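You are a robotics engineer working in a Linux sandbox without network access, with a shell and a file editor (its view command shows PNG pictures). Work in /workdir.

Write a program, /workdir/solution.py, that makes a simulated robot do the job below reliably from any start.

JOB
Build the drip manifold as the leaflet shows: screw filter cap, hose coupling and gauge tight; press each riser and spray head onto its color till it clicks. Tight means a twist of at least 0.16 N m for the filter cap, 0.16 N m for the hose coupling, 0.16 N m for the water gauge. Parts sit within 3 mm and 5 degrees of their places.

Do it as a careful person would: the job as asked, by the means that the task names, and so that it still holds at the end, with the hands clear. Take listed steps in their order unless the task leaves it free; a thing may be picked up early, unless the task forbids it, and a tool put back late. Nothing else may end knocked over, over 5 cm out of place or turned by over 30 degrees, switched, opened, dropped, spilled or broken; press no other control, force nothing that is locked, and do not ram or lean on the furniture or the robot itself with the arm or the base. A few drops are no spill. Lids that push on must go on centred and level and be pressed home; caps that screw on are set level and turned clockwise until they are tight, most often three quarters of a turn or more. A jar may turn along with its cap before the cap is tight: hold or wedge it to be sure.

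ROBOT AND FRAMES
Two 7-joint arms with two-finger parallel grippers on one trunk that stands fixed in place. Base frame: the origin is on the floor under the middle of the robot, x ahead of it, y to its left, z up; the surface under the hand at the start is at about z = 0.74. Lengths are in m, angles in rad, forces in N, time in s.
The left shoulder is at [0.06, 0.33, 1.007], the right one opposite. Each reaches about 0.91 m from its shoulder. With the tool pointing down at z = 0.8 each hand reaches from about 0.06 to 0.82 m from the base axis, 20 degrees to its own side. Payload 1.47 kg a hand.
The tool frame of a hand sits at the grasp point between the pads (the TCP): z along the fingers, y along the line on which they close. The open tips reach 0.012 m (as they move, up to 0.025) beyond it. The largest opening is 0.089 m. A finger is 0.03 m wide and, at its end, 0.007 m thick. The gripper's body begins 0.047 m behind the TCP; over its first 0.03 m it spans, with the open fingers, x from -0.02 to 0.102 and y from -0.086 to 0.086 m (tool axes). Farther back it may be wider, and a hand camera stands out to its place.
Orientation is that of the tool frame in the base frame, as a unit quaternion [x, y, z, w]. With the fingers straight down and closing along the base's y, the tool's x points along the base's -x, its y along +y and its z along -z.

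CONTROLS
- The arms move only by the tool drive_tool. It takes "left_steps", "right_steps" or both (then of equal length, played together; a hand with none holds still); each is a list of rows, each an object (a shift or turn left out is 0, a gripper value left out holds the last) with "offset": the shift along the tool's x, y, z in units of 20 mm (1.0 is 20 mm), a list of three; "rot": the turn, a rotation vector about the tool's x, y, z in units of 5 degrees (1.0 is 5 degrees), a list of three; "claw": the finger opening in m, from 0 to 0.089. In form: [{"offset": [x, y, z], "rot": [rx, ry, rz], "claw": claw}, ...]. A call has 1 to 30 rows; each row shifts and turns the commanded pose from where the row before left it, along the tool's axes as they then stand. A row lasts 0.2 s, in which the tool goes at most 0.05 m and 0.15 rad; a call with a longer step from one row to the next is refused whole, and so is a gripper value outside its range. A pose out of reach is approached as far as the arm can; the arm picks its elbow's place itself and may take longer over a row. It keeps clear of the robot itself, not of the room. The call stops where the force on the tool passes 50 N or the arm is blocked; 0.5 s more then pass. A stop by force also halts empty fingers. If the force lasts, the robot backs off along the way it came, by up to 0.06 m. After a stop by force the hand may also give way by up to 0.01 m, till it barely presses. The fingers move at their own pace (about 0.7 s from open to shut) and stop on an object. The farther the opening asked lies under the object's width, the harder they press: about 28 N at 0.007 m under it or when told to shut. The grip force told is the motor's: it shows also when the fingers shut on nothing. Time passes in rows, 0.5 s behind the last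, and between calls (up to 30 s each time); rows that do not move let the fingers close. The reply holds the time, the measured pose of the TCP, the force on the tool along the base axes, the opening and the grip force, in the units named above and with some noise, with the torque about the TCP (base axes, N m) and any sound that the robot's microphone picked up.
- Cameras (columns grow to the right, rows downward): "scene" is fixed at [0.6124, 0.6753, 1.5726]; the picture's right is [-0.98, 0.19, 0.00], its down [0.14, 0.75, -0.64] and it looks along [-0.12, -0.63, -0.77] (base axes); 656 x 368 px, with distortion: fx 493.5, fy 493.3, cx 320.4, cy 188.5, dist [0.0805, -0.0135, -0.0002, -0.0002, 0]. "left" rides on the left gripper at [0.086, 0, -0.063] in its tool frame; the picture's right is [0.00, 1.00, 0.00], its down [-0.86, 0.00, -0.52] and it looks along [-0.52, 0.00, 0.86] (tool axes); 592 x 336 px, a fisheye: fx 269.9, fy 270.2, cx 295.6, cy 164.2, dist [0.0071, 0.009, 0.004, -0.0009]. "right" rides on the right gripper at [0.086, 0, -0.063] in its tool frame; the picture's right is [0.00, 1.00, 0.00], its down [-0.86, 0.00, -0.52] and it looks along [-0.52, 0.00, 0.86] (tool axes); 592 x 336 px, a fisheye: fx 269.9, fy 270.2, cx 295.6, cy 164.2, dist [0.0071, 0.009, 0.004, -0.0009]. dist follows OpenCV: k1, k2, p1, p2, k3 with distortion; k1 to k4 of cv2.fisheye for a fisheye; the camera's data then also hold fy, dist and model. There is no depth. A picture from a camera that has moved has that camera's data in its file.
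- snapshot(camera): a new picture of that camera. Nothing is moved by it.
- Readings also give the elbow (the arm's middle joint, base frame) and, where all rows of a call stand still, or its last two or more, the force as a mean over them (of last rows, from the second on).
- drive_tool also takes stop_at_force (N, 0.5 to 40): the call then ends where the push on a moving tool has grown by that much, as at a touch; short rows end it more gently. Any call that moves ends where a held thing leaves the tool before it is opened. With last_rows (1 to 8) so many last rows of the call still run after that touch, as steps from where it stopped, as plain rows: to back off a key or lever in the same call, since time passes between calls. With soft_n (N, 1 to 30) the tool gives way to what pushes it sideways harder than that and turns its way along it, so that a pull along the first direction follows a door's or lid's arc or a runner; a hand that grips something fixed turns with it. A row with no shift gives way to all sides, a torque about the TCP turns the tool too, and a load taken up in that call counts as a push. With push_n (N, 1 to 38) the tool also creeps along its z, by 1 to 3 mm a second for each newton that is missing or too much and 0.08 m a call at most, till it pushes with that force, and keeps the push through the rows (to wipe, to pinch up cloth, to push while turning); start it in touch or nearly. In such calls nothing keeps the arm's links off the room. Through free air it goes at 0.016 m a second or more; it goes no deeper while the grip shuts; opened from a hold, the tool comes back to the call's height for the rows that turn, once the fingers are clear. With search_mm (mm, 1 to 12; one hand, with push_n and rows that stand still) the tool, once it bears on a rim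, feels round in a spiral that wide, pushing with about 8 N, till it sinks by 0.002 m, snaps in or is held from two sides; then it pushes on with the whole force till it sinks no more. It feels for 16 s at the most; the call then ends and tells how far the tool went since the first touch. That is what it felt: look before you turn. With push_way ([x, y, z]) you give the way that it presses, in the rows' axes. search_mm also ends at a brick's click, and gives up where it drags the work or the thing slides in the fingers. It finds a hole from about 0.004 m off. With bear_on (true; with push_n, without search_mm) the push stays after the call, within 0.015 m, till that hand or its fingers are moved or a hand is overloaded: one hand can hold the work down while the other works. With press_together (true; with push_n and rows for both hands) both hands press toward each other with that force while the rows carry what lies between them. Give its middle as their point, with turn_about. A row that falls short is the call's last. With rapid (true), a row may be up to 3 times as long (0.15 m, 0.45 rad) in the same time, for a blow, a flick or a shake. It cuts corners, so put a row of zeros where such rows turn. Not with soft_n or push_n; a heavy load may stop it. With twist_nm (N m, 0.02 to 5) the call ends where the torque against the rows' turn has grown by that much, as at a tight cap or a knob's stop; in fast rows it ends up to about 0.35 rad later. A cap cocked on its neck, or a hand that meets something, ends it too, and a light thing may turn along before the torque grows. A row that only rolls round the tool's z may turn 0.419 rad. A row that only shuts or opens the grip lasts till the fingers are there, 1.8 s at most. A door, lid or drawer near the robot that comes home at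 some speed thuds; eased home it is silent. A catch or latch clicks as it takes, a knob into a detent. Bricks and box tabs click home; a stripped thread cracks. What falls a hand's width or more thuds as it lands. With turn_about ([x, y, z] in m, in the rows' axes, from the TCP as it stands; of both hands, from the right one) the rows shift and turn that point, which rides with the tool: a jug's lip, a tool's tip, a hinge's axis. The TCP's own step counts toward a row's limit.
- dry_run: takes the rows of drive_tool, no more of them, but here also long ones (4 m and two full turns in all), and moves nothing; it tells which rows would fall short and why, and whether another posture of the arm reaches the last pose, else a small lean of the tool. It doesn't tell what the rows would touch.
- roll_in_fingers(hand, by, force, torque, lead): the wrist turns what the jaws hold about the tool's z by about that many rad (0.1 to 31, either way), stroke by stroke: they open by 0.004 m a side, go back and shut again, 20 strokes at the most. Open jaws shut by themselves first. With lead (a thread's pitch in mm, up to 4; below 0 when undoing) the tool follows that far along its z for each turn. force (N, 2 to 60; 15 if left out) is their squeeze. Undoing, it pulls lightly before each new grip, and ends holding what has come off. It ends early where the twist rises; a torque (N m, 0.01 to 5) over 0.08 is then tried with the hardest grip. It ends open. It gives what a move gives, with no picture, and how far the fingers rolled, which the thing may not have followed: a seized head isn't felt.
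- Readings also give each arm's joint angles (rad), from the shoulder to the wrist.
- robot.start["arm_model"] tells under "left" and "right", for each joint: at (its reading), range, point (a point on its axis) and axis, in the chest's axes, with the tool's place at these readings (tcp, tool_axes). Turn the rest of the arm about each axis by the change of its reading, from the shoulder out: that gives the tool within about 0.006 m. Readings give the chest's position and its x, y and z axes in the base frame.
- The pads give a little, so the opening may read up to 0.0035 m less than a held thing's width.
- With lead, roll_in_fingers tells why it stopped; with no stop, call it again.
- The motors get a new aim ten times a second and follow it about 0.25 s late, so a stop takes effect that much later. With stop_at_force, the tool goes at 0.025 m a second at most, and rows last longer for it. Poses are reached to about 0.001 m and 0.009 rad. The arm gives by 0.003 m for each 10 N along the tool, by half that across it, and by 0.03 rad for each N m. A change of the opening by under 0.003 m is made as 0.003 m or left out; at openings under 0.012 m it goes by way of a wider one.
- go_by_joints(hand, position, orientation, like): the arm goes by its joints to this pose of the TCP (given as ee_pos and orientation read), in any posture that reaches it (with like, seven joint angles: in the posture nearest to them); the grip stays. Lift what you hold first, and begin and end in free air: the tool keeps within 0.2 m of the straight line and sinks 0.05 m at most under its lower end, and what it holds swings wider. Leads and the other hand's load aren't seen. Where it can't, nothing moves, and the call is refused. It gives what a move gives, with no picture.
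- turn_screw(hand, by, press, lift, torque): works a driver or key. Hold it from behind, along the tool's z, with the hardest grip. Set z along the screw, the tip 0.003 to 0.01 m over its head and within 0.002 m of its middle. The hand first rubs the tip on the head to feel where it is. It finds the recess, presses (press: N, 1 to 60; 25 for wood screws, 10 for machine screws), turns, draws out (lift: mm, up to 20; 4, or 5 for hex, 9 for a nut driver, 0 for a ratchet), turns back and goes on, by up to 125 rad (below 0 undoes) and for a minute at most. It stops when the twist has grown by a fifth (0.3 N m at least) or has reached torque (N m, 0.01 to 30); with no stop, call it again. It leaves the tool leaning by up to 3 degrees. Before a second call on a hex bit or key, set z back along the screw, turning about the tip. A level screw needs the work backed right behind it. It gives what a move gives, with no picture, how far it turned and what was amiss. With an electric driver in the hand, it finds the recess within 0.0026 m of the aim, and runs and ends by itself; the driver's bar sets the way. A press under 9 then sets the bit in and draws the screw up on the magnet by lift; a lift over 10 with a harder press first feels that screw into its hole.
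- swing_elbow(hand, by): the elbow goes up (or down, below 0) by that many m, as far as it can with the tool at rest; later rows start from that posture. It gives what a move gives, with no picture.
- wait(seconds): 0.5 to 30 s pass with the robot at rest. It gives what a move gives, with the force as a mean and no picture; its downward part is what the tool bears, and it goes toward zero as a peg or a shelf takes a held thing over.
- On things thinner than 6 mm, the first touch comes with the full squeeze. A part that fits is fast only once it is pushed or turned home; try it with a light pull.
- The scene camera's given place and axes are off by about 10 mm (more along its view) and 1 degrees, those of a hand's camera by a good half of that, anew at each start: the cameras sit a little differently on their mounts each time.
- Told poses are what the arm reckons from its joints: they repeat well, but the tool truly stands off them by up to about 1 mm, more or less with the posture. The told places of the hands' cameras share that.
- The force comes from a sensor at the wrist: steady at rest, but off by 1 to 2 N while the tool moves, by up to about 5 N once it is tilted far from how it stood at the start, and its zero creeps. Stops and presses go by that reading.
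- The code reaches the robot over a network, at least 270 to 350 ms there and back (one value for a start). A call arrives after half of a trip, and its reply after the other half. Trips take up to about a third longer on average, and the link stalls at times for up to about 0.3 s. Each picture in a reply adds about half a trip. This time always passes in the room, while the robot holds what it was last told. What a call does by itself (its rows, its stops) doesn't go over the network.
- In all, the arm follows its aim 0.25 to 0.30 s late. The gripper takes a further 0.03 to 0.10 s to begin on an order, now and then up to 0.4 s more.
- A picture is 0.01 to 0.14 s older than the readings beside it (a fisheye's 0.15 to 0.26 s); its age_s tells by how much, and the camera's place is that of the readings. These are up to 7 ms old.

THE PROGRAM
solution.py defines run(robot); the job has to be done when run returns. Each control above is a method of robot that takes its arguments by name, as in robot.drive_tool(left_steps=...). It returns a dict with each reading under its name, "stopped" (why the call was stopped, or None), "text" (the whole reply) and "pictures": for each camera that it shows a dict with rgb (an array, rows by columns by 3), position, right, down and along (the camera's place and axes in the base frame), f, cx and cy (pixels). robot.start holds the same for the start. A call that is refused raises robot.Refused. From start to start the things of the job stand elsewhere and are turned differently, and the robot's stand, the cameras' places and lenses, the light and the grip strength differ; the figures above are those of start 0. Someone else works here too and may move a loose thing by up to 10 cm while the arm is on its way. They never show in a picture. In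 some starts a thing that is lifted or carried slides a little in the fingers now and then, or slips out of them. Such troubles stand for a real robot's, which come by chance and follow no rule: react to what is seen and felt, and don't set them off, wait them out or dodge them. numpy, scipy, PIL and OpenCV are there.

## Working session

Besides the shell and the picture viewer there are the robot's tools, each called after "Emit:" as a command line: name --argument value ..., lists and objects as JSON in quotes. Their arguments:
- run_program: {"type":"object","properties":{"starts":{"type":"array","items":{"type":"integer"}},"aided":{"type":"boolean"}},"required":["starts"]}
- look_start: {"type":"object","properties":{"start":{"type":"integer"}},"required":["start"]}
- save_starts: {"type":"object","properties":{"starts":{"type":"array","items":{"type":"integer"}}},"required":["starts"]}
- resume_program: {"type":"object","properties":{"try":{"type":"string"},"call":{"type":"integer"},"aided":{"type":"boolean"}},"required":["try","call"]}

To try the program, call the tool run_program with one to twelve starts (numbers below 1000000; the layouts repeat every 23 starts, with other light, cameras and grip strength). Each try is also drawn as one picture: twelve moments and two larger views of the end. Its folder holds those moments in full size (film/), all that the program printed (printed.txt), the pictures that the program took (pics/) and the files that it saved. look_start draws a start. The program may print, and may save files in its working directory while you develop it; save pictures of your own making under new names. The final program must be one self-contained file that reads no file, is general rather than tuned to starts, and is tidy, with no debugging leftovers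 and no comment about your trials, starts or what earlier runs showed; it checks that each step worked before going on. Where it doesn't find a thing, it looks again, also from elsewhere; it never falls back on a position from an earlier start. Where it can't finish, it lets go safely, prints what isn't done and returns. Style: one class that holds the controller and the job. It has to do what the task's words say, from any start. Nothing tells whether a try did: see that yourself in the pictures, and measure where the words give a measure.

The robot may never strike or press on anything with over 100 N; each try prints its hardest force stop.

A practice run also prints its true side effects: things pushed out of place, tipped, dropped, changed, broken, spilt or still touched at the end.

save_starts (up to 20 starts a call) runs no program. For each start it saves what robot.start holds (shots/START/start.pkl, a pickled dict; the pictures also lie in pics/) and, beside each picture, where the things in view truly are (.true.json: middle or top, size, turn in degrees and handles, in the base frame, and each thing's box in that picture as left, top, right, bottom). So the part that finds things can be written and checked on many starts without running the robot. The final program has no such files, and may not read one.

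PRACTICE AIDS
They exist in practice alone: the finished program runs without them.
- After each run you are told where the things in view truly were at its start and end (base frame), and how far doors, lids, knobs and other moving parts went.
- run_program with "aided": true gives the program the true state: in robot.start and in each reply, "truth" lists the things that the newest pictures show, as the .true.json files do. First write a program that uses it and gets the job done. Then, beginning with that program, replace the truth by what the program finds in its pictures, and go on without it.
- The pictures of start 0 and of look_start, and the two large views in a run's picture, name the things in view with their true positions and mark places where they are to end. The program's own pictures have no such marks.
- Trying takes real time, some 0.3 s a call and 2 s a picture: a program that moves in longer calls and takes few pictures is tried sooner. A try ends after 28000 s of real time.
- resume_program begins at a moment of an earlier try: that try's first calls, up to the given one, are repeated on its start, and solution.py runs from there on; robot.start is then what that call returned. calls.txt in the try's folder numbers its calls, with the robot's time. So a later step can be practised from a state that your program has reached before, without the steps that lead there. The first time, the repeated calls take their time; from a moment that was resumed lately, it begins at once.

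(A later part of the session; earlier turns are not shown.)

Emit:
run_program --starts '[200,201,202,203,204,205,206,207,208,209,210,211]'

```text
start 200: the program ran to its end; ended at 1056 s after 572 calls; force stops 0; side effects: none; picture: runs/047_start200/film.png
truly, at the start (base frame, m): drip manifold middle [0.705, 0.112, 0.78], turned -86.0 degrees; filter screen middle [0.785, 0.39, 0.763], turned 135.0 degrees; filter cap middle [0.619, 0.356, 0.754], turned 130.0 degrees; hose coupling middle [0.544, -0.018, 0.753], turned 171.0 degrees; water gauge middle [0.587, 0.276, 0.759], turned -38.0 degrees; red riser middle [0.591, -0.161, 0.748], turned -63.0 degrees; red spray head middle [0.595, 0.08, 0.748], turned -72.0 degrees; yellow riser middle [0.829, -0.144, 0.787], turned -90.0 degrees; yellow spray head middle [0.602, 0.01, 0.748], turned -166.0 degrees; green riser middle [0.667, -0.143, 0.795], turned -90.0 degrees; green spray head middle [0.567, 0.177, 0.748], turned 3.0 degrees; blue riser middle [0.775, -0.144, 0.802], turned -90.0 degrees; blue spray head middle [0.591, 0.138, 0.748], turned 68.0 degrees; gauge block middle [0.592, 0.238, 0.748], turned -103.0 degrees; riser block middle [0.748, -0.144, 0.749], turned -90.0 degrees
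truly, at the end (base frame, m): drip manifold middle [0.704, 0.112, 0.78], turned -86.0 degrees; filter cap middle [0.698, 0.196, 0.824], turned 145.0 degrees; hose coupling middle [0.693, 0.261, 0.822], turned 106.0 degrees; water gauge middle [0.703, 0.127, 0.813], turned 1.0 degrees; red riser middle [0.707, 0.072, 0.823], turned -168.0 degrees; red spray head middle [0.707, 0.072, 0.858], turned 170.0 degrees; yellow riser middle [0.71, 0.035, 0.831], turned -111.0 degrees; yellow spray head middle [0.71, 0.035, 0.873], turned -160.0 degrees; green riser middle [0.713, -0.002, 0.838], turned -87.0 degrees; green spray head middle [0.713, -0.002, 0.888], turned -160.0 degrees; blue riser middle [0.716, -0.039, 0.846], turned -59.0 degrees; blue spray head middle [0.716, -0.039, 0.903], turned -161.0 degrees; thumb nut middle [0.59, 0.563, 0.747], turned -90.0 degrees
The manifold is built.

start 201: the program ran to its end; ended at 1031 s after 551 calls; force stops 0; side effects: none; picture: runs/047_start201/film.png
truly, at the start (base frame, m): drip manifold middle [0.634, 0.024, 0.78], turned -92.0 degrees; filter screen middle [0.433, 0.294, 0.763], turned -134.0 degrees; filter cap middle [0.543, 0.407, 0.754], turned -74.0 degrees; hose coupling middle [0.624, 0.326, 0.753], turned -179.0 degrees; water gauge middle [0.526, 0.273, 0.759], turned -82.0 degrees; red riser middle [0.809, -0.23, 0.748], turned -51.0 degrees; red spray head middle [0.537, 0.087, 0.748], turned 47.0 degrees; yellow riser middle [0.609, -0.218, 0.787], turned -94.0 degrees; yellow spray head middle [0.417, 0.161, 0.748], turned -116.0 degrees; green riser middle [0.448, -0.207, 0.795], turned -94.0 degrees; green spray head middle [0.477, -0.046, 0.748], turned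 178.0 degrees; blue riser middle [0.555, -0.215, 0.802], turned -94.0 degrees; blue spray head middle [0.552, 0.019, 0.748], turned -83.0 degrees; gauge block middle [0.505, 0.17, 0.748], turned -90.0 degrees; thumb nut middle [0.49, 0.513, 0.747], turned -90.0 degrees; riser block middle [0.528, -0.213, 0.749], turned -94.0 degrees
truly, at the end (base frame, m): drip manifold middle [0.634, 0.026, 0.78], turned -92.0 degrees; filter cap middle [0.637, 0.11, 0.824], turned -77.0 degrees; hose coupling middle [0.64, 0.175, 0.822], turned 95.0 degrees; water gauge middle [0.635, 0.041, 0.813], turned -62.0 degrees; red riser middle [0.632, -0.014, 0.823], turned 151.0 degrees; red spray head middle [0.632, -0.014, 0.858], turned 148.0 degrees; yellow riser middle [0.631, -0.051, 0.831], turned -96.0 degrees; yellow spray head middle [0.631, -0.051, 0.873], turned 177.0 degrees; green riser middle [0.63, -0.088, 0.838], turned -126.0 degrees; green spray head middle [0.63, -0.088, 0.888], turned -168.0 degrees; blue riser middle [0.628, -0.125, 0.846], turned -53.0 degrees; blue spray head middle [0.628, -0.125, 0.903], turned -95.0 degrees; thumb nut middle [0.49, 0.513, 0.747], turned -90.0 degrees; end cap middle [0.47, 0.6, 0.747], turned -90.0 degrees; thumb nut middle [0.56, 0.533, 0.747], turned -90.0 degrees; chain sprocket middle [0.548, 0.615, 0.749], turned -90.0 degrees
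The manifold is built.

start 202: the program ran to its end; ended at 958 s after 528 calls; force stops 1, the hardest at 50 N; side effects: none; picture: runs/047_start202/film.png
truly, at the start (base frame, m): drip manifold middle [0.682, 0.065, 0.78], turned -90.0 degrees; filter screen middle [0.567, 0.005, 0.763], turned -109.0 degrees; filter cap middle [0.701, 0.375, 0.754], turned 79.0 degrees; hose coupling middle [0.649, 0.284, 0.753], turned -120.0 degrees; water gauge middle [0.538, 0.247, 0.759], turned -13.0 degrees; red riser middle [0.56, -0.259, 0.748], turned -134.0 degrees; red spray head middle [0.482, -0.132, 0.748], turned -92.0 degrees; yellow riser middle [0.706, -0.189, 0.787], turned -94.0 degrees; yellow spray head middle [0.482, 0.282, 0.748], turned 158.0 degrees; green riser middle [0.545, -0.179, 0.795], turned -94.0 degrees; green spray head middle [0.513, -0.029, 0.748], turned 96.0 degrees; blue riser middle [0.653, -0.185, 0.802], turned -94.0 degrees; blue spray head middle [0.55, 0.08, 0.748], turned -57.0 degrees; riser block middle [0.626, -0.184, 0.749], turned -94.0 degrees; gauge block middle [0.555, 0.17, 0.748], turned -90.0 degrees
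truly, at the end (base frame, m): drip manifold middle [0.678, 0.065, 0.78], turned -90.0 degrees; filter cap middle [0.678, 0.15, 0.824], turned 49.0 degrees; hose coupling middle [0.679, 0.215, 0.822], turned 114.0 degrees; water gauge middle [0.678, 0.08, 0.813], turned 19.0 degrees; red riser middle [0.677, 0.025, 0.823], turned 166.0 degrees; red spray head middle [0.677, 0.025, 0.858], turned 149.0 degrees; yellow riser middle [0.677, -0.012, 0.831], turned -64.0 degrees; yellow spray head middle [0.677, -0.012, 0.873], turned -165.0 degrees; green riser middle [0.677, -0.049, 0.838], turned -98.0 degrees; green spray head middle [0.677, -0.049, 0.888], turned -165.0 degrees; blue riser middle [0.677, -0.086, 0.846], turned -67.0 degrees; blue spray head middle [0.676, -0.086, 0.903], turned -166.0 degrees
The manifold is built.

start 203: the program ran to its end; ended at 1034 s after 547 calls; force stops 1, the hardest at 50 N; side effects: none; picture: runs/047_start203/film.png
truly, at the start (base frame, m): drip manifold middle [0.661, -0.112, 0.78], turned -92.0 degrees; filter screen middle [0.605, 0.133, 0.763], turned -26.0 degrees; filter cap middle [0.616, 0.277, 0.754], turned 28.0 degrees; hose coupling middle [0.494, 0.059, 0.753], turned 99.0 degrees; water gauge middle [0.51, 0.278, 0.759], turned 87.0 degrees; red riser middle [0.551, -0.159, 0.748], turned -147.0 degrees; red spray head middle [0.578, 0.08, 0.748], turned 40.0 degrees; yellow riser middle [0.684, -0.348, 0.787], turned -84.0 degrees; yellow spray head middle [0.657, 0.142, 0.748], turned 0.0 degrees; green riser middle [0.523, -0.366, 0.795], turned -84.0 degrees; green spray head middle [0.593, -0.43, 0.748], turned 48.0 degrees; blue riser middle [0.63, -0.354, 0.802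], turned -84.0 degrees; blue spray head middle [0.49, -0.177, 0.748], turned -126.0 degrees; gauge block middle [0.555, 0.02, 0.748], turned -90.0 degrees; thumb nut middle [0.54, 0.363, 0.747], turned -90.0 degrees; riser block middle [0.603, -0.357, 0.749], turned -84.0 degrees
truly, at the end (base frame, m): drip manifold middle [0.662, -0.112, 0.78], turned -92.0 degrees; filter cap middle [0.665, -0.027, 0.824], turned -10.0 degrees; hose coupling middle [0.667, 0.038, 0.822], turned 95.0 degrees; water gauge middle [0.662, -0.097, 0.813], turned 161.0 degrees; red riser middle [0.661, -0.152, 0.823], turned 164.0 degrees; red spray head middle [0.661, -0.152, 0.858], turned 178.0 degrees; yellow riser middle [0.66, -0.189, 0.831], turned -25.0 degrees; yellow spray head middle [0.66, -0.189, 0.873], turned 178.0 degrees; green riser middle [0.659, -0.226, 0.838], turned -29.0 degrees; green spray head middle [0.659, -0.226, 0.888], turned 177.0 degrees; blue riser middle [0.657, -0.263, 0.846], turned -88.0 degrees; blue spray head middle [0.657, -0.263, 0.903], turned -106.0 degrees
The manifold is built.

start 204: the program ran to its end; ended at 1015 s after 572 calls; force stops 0; side effects: none; picture: runs/047_start204/film.png
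truly, at the start (base frame, m): drip manifold middle [0.633, -0.068, 0.78], turned -91.0 degrees; filter screen middle [0.549, 0.166, 0.763], turned -105.0 degrees; filter cap middle [0.462, 0.158, 0.754], turned 40.0 degrees; hose coupling middle [0.62, 0.281, 0.753], turned -166.0 degrees; water gauge middle [0.466, 0.305, 0.759], turned -177.0 degrees; red riser middle [0.5, -0.227, 0.748], turned -102.0 degrees; red spray head middle [0.443, -0.034, 0.748], turned 83.0 degrees; yellow riser middle [0.651, -0.297, 0.787], turned -90.0 degrees; yellow spray head middle [0.485, -0.023, 0.748], turned -29.0 degrees; green riser middle [0.489, -0.297, 0.795], turned -90.0 degrees; green spray head middle [0.425, -0.321, 0.748], turned 9.0 degrees; blue riser middle [0.597, -0.297, 0.802], turned -90.0 degrees; blue spray head middle [0.475, -0.15, 0.748], turned -70.0 degrees; riser block middle [0.57, -0.297, 0.749], turned -90.0 degrees; gauge block middle [0.505, 0.07, 0.748], turned -90.0 degrees
truly, at the end (base frame, m): drip manifold middle [0.634, -0.065, 0.78], turned -90.0 degrees; filter cap middle [0.635, 0.02, 0.824], turned 25.0 degrees; hose coupling middle [0.635, 0.085, 0.822], turned 96.0 degrees; water gauge middle [0.634, -0.05, 0.813], turned 178.0 degrees; red riser middle [0.634, -0.105, 0.823], turned -178.0 degrees; red spray head middle [0.634, -0.105, 0.858], turned -164.0 degrees; yellow riser middle [0.634, -0.142, 0.831], turned -77.0 degrees; yellow spray head middle [0.633, -0.142, 0.873], turned -175.0 degrees; green riser middle [0.633, -0.179, 0.838], turned -121.0 degrees; green spray head middle [0.633, -0.179, 0.888], turned 179.0 degrees; blue riser middle [0.633, -0.216, 0.846], turned -48.0 degrees; blue spray head middle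 [0.633, -0.216, 0.903], turned -75.0 degrees
Setback: the water gauge slipped from the fingers.
The manifold is built.

start 205: the program ran to its end; ended at 1045 s after 594 calls; force stops 0; side effects: none; picture: runs/047_start205/film.png
truly, at the start (base frame, m): drip manifold middle [0.587, 0.116, 0.78], turned -91.0 degrees; filter screen middle [0.513, 0.513, 0.763], turned 141.0 degrees; filter cap middle [0.713, 0.397, 0.754], turned 93.0 degrees; hose coupling middle [0.383, 0.248, 0.753], turned -82.0 degrees; water gauge middle [0.449, 0.407, 0.759], turned 160.0 degrees; red riser middle [0.452, -0.023, 0.748], turned -165.0 degrees; red spray head middle [0.453, -0.208, 0.748], turned -65.0 degrees; yellow riser middle [0.595, -0.15, 0.787], turned -92.0 degrees; yellow spray head middle [0.385, 0.187, 0.748], turned 63.0 degrees; green riser middle [0.433, -0.144, 0.795], turned -92.0 degrees; green spray head middle [0.438, 0.16, 0.748], turned -58.0 degrees; blue riser middle [0.541, -0.148, 0.802], turned -92.0 degrees; blue spray head middle [0.379, 0.118, 0.748], turned -76.0 degrees; riser block middle [0.514, -0.147, 0.749], turned -92.0 degrees; gauge block middle [0.455, 0.22, 0.748], turned -90.0 degrees; manifold leaflet middle [0.752, 0.1, 0.873], turned -90.0 degrees
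truly, at the end (base frame, m): drip manifold middle [0.584, 0.116, 0.78], turned -91.0 degrees; filter cap middle [0.585, 0.201, 0.824], turned 76.0 degrees; hose coupling middle [0.586, 0.266, 0.822], turned 81.0 degrees; water gauge middle [0.584, 0.131, 0.813], turned 103.0 degrees; red riser middle [0.583, 0.076, 0.823], turned 153.0 degrees; red spray head middle [0.583, 0.076, 0.858], turned 149.0 degrees; yellow riser middle [0.582, 0.039, 0.831], turned -18.0 degrees; yellow spray head middle [0.582, 0.039, 0.873], turned -165.0 degrees; green riser middle [0.582, 0.002, 0.838], turned -107.0 degrees; green spray head middle [0.582, 0.002, 0.888], turned 179.0 degrees; blue riser middle [0.581, -0.035, 0.846], turned -62.0 degrees; blue spray head middle [0.581, -0.035, 0.903], turned -167.0 degrees; thumb nut middle [0.44, 0.563, 0.747], turned -90.0 degrees; end cap middle [0.42, 0.65, 0.747], turned -90.0 degrees; thumb nut middle [0.51, 0.583, 0.747], turned -90.0 degrees; chain sprocket middle [0.498, 0.665, 0.749], turned -90.0 degrees
Setback: the blue spray head does not go onto its port.
The manifold is built.

start 206: the program ran to its end; ended at 966 s after 541 calls; force stops 0; side effects: none; picture: runs/047_start206/film.png
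truly, at the start (base frame, m): drip manifold middle [0.607, 0.131, 0.78], turned -94.0 degrees; filter screen middle [0.68, 0.36, 0.763], turned 97.0 degrees; filter cap middle [0.471, 0.367, 0.754], turned -110.0 degrees; hose coupling middle [0.503, 0.084, 0.753], turned 127.0 degrees; water gauge middle [0.683, 0.422, 0.759], turned -95.0 degrees; red riser middle [0.503, -0.022, 0.748], turned -42.0 degrees; red spray head middle [0.436, 0.11, 0.748], turned -54.0 degrees; yellow riser middle [0.687, -0.149, 0.787], turned -87.0 degrees; yellow spray head middle [0.556, 0.404, 0.748], turned 84.0 degrees; green riser middle [0.525, -0.157, 0.795], turned -87.0 degrees; green spray head middle [0.443, -0.174, 0.748], turned -33.0 degrees; blue riser middle [0.633, -0.152, 0.802], turned -87.0 degrees; blue spray head middle [0.563, -0.084, 0.748], turned 73.0 degrees; riser block middle [0.606, -0.153, 0.749], turned -87.0 degrees; gauge block middle [0.505, 0.22, 0.748], turned -90.0 degrees
truly, at the end (base frame, m): drip manifold middle [0.607, 0.131, 0.78], turned -94.0 degrees; filter cap middle [0.614, 0.216, 0.824], turned -157.0 degrees; hose coupling middle [0.619, 0.281, 0.822], turned 94.0 degrees; water gauge middle [0.608, 0.146, 0.813], turned -122.0 degrees; red riser middle [0.604, 0.091, 0.823], turned 172.0 degrees; red spray head middle [0.604, 0.091, 0.858], turned 161.0 degrees; yellow riser middle [0.601, 0.055, 0.831], turned -107.0 degrees; yellow spray head middle [0.601, 0.055, 0.873], turned -170.0 degrees; green riser middle [0.599, 0.018, 0.838], turned -17.0 degrees; green spray head middle [0.599, 0.018, 0.888], turned 160.0 degrees; blue riser middle [0.596, -0.019, 0.846], turned -64.0 degrees; blue spray head middle [0.596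, -0.019, 0.903], turned -139.0 degrees; thumb nut middle [0.49, 0.563, 0.747], turned -90.0 degrees; end cap middle [0.47, 0.65, 0.747], turned -90.0 degrees; thumb nut middle [0.56, 0.583, 0.747], turned -90.0 degrees
The manifold is built.

start 207: the program ran to its end; ended at 1724 s after 1082 calls; force stops 0; side effects: none; picture: runs/047_start207/film.png
truly, at the start (base frame, m): drip manifold middle [0.683, -0.013, 0.78], turned -135.0 degrees; filter screen middle [0.607, 0.037, 0.763], turned 178.0 degrees; filter cap middle [0.767, 0.223, 0.754], turned -107.0 degrees; hose coupling middle [0.682, 0.242, 0.753], turned 143.0 degrees; water gauge middle [0.503, 0.082, 0.759], turned 14.0 degrees; red riser middle [0.509, -0.045, 0.748], turned -133.0 degrees; red spray head middle [0.367, -0.039, 0.748], turned 33.0 degrees; yellow riser middle [0.498, -0.231, 0.787], turned -141.0 degrees; yellow spray head middle [0.591, 0.138, 0.748], turned -113.0 degrees; green riser middle [0.396, -0.105, 0.795], turned -141.0 degrees; green spray head middle [0.327, -0.08, 0.748], turned 26.0 degrees; blue riser middle [0.464, -0.189, 0.802], turned -141.0 degrees; blue spray head middle [0.543, -0.319, 0.748], turned -50.0 degrees; riser block middle [0.447, -0.168, 0.749], turned -141.0 degrees; gauge block middle [0.654, 0.152, 0.748], turned -135.0 degrees; manifold leaflet middle [0.787, -0.13, 0.873], turned -135.0 degrees
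truly, at the end (base frame, m): drip manifold middle [0.685, -0.011, 0.78], turned -135.0 degrees; filter cap middle [0.745, 0.049, 0.824], turned -105.0 degrees; hose coupling middle [0.792, 0.094, 0.822], turned 126.0 degrees; water gauge middle [0.696, -0.001, 0.813], turned 60.0 degrees; red riser middle [0.656, -0.039, 0.823], turned 145.0 degrees; red spray head middle [0.656, -0.039, 0.858], turned 151.0 degrees; yellow riser middle [0.63, -0.065, 0.831], turned -126.0 degrees; yellow spray head middle [0.591, 0.138, 0.748], turned -113.0 degrees; green riser middle [0.604, -0.091, 0.838], turned -158.0 degrees; green spray head middle [0.327, -0.08, 0.748], turned 26.0 degrees; blue riser middle [0.578, -0.117, 0.846], turned -123.0 degrees; blue spray head middle [0.543, -0.319, 0.748], turned -50.0 degrees
Setback: the red spray head has not clicked.
Setback: the red spray head has not clicked.
Setback: the red spray head has not clicked.
Setback: the red spray head has not clicked.
Setback: the red spray head has not clicked.
Setback: the red spray head has not clicked.
Setback: the red spray head has not clicked.
Setback: the red spray head has not clicked.
Setback: the red spray head has not clicked.
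Setback: the red spray head has not clicked.
Setback: the red spray head has not clicked.
Setback: the red spray head has not clicked.
Setback: the red spray head has not clicked.
Setback: the red spray head has not clicked.
Setback: the red spray head has not clicked.
Setback: the red spray head has not clicked.
Setback: the red spray head has not clicked.
Setback: the red spray head has not clicked.
Setback: the red spray head has not clicked.
Setback: the red spray head has not clicked.
Not done: red spray head, yellow spray head, green spray head, blue spray head.

start 208: the program ran to its end; ended at 1159 s after 632 calls; force stops 0; side effects: none; picture: runs/047_start208/film.png
truly, at the start (base frame, m): drip manifold middle [0.682, -0.085, 0.78], turned -90.0 degrees; filter screen middle [0.571, 0.181, 0.763], turned 80.0 degrees; filter cap middle [0.807, 0.222, 0.754], turned 157.0 degrees; hose coupling middle [0.555, -0.079, 0.753], turned 108.0 degrees; water gauge middle [0.502, 0.085, 0.759], turned -152.0 degrees; red riser middle [0.816, -0.35, 0.748], turned -97.0 degrees; red spray head middle [0.603, -0.128, 0.748], turned 94.0 degrees; yellow riser middle [0.653, -0.332, 0.787], turned -93.0 degrees; yellow spray head middle [0.666, 0.185, 0.748], turned 120.0 degrees; green riser middle [0.491, -0.324, 0.795], turned -93.0 degrees; green spray head middle [0.605, -0.204, 0.748], turned 5.0 degrees; blue riser middle [0.599, -0.329, 0.802], turned -93.0 degrees; blue spray head middle [0.626, 0.214, 0.748], turned -108.0 degrees; gauge block middle [0.555, 0.02, 0.748], turned -90.0 degrees; thumb nut middle [0.54, 0.363, 0.747], turned -90.0 degrees; riser block middle [0.572, -0.328, 0.749], turned -93.0 degrees
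truly, at the end (base frame, m): drip manifold middle [0.679, -0.085, 0.78], turned -90.0 degrees; filter cap middle [0.679, 0.0, 0.824], turned 137.0 degrees; hose coupling middle [0.678, 0.065, 0.822], turned 116.0 degrees; water gauge middle [0.679, -0.07, 0.813], turned -141.0 degrees; red riser middle [0.679, -0.125, 0.823], turned -163.0 degrees; red spray head middle [0.679, -0.125, 0.858], turned -161.0 degrees; yellow riser middle [0.679, -0.162, 0.831], turned -49.0 degrees; yellow spray head middle [0.679, -0.162, 0.873], turned -180.0 degrees; green riser middle [0.679, -0.199, 0.838], turned -63.0 degrees; green spray head middle [0.679, -0.199, 0.888], turned 166.0 degrees; blue riser middle [0.679, -0.236, 0.846], turned -97.0 degrees; blue spray head middle [0.679, -0.236, 0.903], turned -180.0 degrees
The manifold is built.

start 209: the program ran to its end; ended at 987 s after 540 calls; force stops 0; side effects: none; picture: runs/047_start209/film.png
truly, at the start (base frame, m): drip manifold middle [0.57, 0.119, 0.78], turned -95.0 degrees; filter screen middle [0.601, 0.495, 0.763], turned -84.0 degrees; filter cap middle [0.687, 0.388, 0.754], turned 37.0 degrees; hose coupling middle [0.451, 0.292, 0.753], turned 112.0 degrees; water gauge middle [0.478, 0.381, 0.759], turned 178.0 degrees; red riser middle [0.444, 0.109, 0.748], turned -115.0 degrees; red spray head middle [0.48, 0.027, 0.748], turned -53.0 degrees; yellow riser middle [0.59, -0.116, 0.787], turned -91.0 degrees; yellow spray head middle [0.432, 0.035, 0.748], turned 160.0 degrees; green riser middle [0.428, -0.115, 0.795], turned -91.0 degrees; green spray head middle [0.386, -0.173, 0.748], turned 55.0 degrees; blue riser middle [0.536, -0.116, 0.802], turned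 -91.0 degrees; blue spray head middle [0.387, 0.192, 0.748], turned 26.0 degrees; gauge block middle [0.455, 0.22, 0.748], turned -90.0 degrees; manifold leaflet middle [0.749, 0.115, 0.873], turned -90.0 degrees; riser block middle [0.509, -0.116, 0.749], turned -91.0 degrees
truly, at the end (base frame, m): drip manifold middle [0.571, 0.122, 0.78], turned -96.0 degrees; filter cap middle [0.58, 0.206, 0.824], turned 8.0 degrees; hose coupling middle [0.587, 0.271, 0.822], turned 86.0 degrees; water gauge middle [0.573, 0.137, 0.813], turned -73.0 degrees; red riser middle [0.567, 0.082, 0.823], turned 147.0 degrees; red spray head middle [0.567, 0.082, 0.858], turned 159.0 degrees; yellow riser middle [0.563, 0.045, 0.831], turned -38.0 degrees; yellow spray head middle [0.563, 0.045, 0.873], turned 174.0 degrees; green riser middle [0.559, 0.008, 0.838], turned -51.0 degrees; green spray head middle [0.559, 0.008, 0.888], turned -171.0 degrees; blue riser middle [0.555, -0.028, 0.846], turned -52.0 degrees; blue spray head middle [0.555, -0.028, 0.903], turned -66.0 degrees; thumb nut middle [0.44, 0.563, 0.747], turned -90.0 degrees; thumb nut middle [0.51, 0.583, 0.747], turned -90.0 degrees; chain sprocket middle [0.498, 0.665, 0.749], turned -90.0 degrees; motor capacitor middle [0.595, 0.56, 0.766], turned -90.0 degrees
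The manifold is built.

start 210: the program ran to its end; ended at 1152 s after 650 calls; force stops 0; side effects: none; picture: runs/047_start210/film.png
truly, at the start (base frame, m): drip manifold middle [0.599, -0.044, 0.78], turned -90.0 degrees; filter screen middle [0.561, 0.214, 0.763], turned 60.0 degrees; filter cap middle [0.666, 0.286, 0.754], turned 108.0 degrees; hose coupling middle [0.505, 0.292, 0.753], turned 138.0 degrees; water gauge middle [0.41, 0.149, 0.759], turned -114.0 degrees; red riser middle [0.447, -0.337, 0.748], turned -151.0 degrees; red spray head middle [0.43, 0.088, 0.748], turned -85.0 degrees; yellow riser middle [0.681, -0.292, 0.787], turned -80.0 degrees; yellow spray head middle [0.487, -0.135, 0.748], turned 54.0 degrees; green riser middle [0.521, -0.32, 0.795], turned -80.0 degrees; green spray head middle [0.768, -0.365, 0.748], turned -19.0 degrees; blue riser middle [0.627, -0.302, 0.802], turned -80.0 degrees; blue spray head middle [0.481, 0.01, 0.748], turned -137.0 degrees; gauge block middle [0.505, 0.07, 0.748], turned -90.0 degrees; thumb nut middle [0.49, 0.413, 0.747], turned -90.0 degrees; motor capacitor middle [0.645, 0.41, 0.766], turned -90.0 degrees
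truly, at the end (base frame, m): drip manifold middle [0.595, -0.045, 0.78], turned -90.0 degrees; filter cap middle [0.595, 0.04, 0.824], turned 76.0 degrees; hose coupling middle [0.595, 0.105, 0.822], turned 171.0 degrees; water gauge middle [0.595, -0.03, 0.813], turned -108.0 degrees; red riser middle [0.596, -0.085, 0.823], turned 154.0 degrees; red spray head middle [0.596, -0.085, 0.858], turned 149.0 degrees; yellow riser middle [0.596, -0.122, 0.831], turned -63.0 degrees; yellow spray head middle [0.596, -0.122, 0.873], turned -163.0 degrees; green riser middle [0.596, -0.159, 0.838], turned -45.0 degrees; green spray head middle [0.596, -0.159, 0.888], turned 178.0 degrees; blue riser middle [0.596, -0.196, 0.846], turned -65.0 degrees; blue spray head middle [0.596, -0.196, 0.903], turned -179.0 degrees; end cap middle [0.47, 0.5, 0.747], turned -90.0 degrees; thumb nut middle [0.49, 0.413, 0.747], turned -90.0 degrees; chain sprocket middle [0.548, 0.515, 0.749], turned -90.0 degrees; thumb nut middle [0.56, 0.433, 0.747], turned -90.0 degrees
Setback: the filter cap is not where it was.
Setback: the hose coupling slipped from the fingers.
Setback: the hose coupling is not where it was.
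Setback: the hose coupling is not where it was.
The manifold is built.

start 211: the program ran to its end; ended at 983 s after 535 calls; force stops 0; side effects: none; picture: runs/047_start211/film.png
truly, at the start (base frame, m): drip manifold middle [0.679, -0.089, 0.78], turned -89.0 degrees; filter screen middle [0.527, 0.16, 0.763], turned 108.0 degrees; filter cap middle [0.593, 0.163, 0.754], turned 1.0 degrees; hose coupling middle [0.576, -0.168, 0.753], turned -101.0 degrees; water gauge middle [0.552, -0.095, 0.759], turned -32.0 degrees; red riser middle [0.518, -0.203, 0.748], turned 151.0 degrees; red spray head middle [0.588, -0.266, 0.748], turned 108.0 degrees; yellow riser middle [0.692, -0.339, 0.787], turned -87.0 degrees; yellow spray head middle [0.604, 0.219, 0.748], turned -120.0 degrees; green riser middle [0.53, -0.347, 0.795], turned -87.0 degrees; green spray head middle [0.733, -0.416, 0.748], turned -15.0 degrees; blue riser middle [0.638, -0.342, 0.802], turned -87.0 degrees; blue spray head middle [0.677, 0.146, 0.748], turned -33.0 degrees; gauge block middle [0.555, 0.02, 0.748], turned -90.0 degrees; thumb nut middle [0.54, 0.363, 0.747], turned -90.0 degrees; riser block middle [0.611, -0.343, 0.749], turned -87.0 degrees
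truly, at the end (base frame, m): drip manifold middle [0.678, -0.088, 0.78], turned -89.0 degrees; filter cap middle [0.676, -0.003, 0.824], turned -49.0 degrees; hose coupling middle [0.675, 0.062, 0.822], turned 176.0 degrees; water gauge middle [0.677, -0.073, 0.813], turned -62.0 degrees; red riser middle [0.678, -0.128, 0.823], turned 166.0 degrees; red spray head middle [0.678, -0.128, 0.858], turned 151.0 degrees; yellow riser middle [0.679, -0.165, 0.831], turned -72.0 degrees; yellow spray head middle [0.679, -0.165, 0.873], turned -179.0 degrees; green riser middle [0.68, -0.202, 0.838], turned -103.0 degrees; green spray head middle [0.68, -0.202, 0.889], turned -179.0 degrees; blue riser middle [0.68, -0.239, 0.846], turned -89.0 degrees; blue spray head middle [0.68, -0.239, 0.903], turned -179.0 degrees; end cap middle [0.52, 0.45, 0.747], turned -90.0 degrees; thumb nut middle [0.54, 0.363, 0.747], turned -90.0 degrees; chain sprocket middle [0.598, 0.465, 0.749], turned -90.0 degrees
The manifold is built.
```

```bash
cd /workdir
ls runs/047_start207 | head; wc -l runs/047_start207/calls.txt; grep -n -i "snap\b\|click\|heard" runs/047_start207/calls.txt | head; sed -n '395,400p' runs/047_start207/calls.txt | cut -c1-300
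```

```text
calls.txt
film
film.png
pics
printed.txt
solution.py
1082 runs/047_start207/calls.txt
395 748.8 s drive_tool
396 750.1 s drive_tool
397 751.9 s drive_tool
398 753.2 s drive_tool
399 760.6 s drive_tool
400 761.8 s drive_tool
```

```bash
cd /workdir && wc -l src/*.py && md5sum solution.py v/final_v1.py
```

```text
  208 src/a_geometry.py
  177 src/b2_parts.py
   82 src/b_shapes.py
  275 src/c_vision.py
  264 src/d_finding.py
  402 src/e_motion.py
  451 src/f_job.py
 1859 total
101f8c979247d71e849585bbea43bcfe  solution.py
101f8c979247d71e849585bbea43bcfe  v/final_v1.py
```

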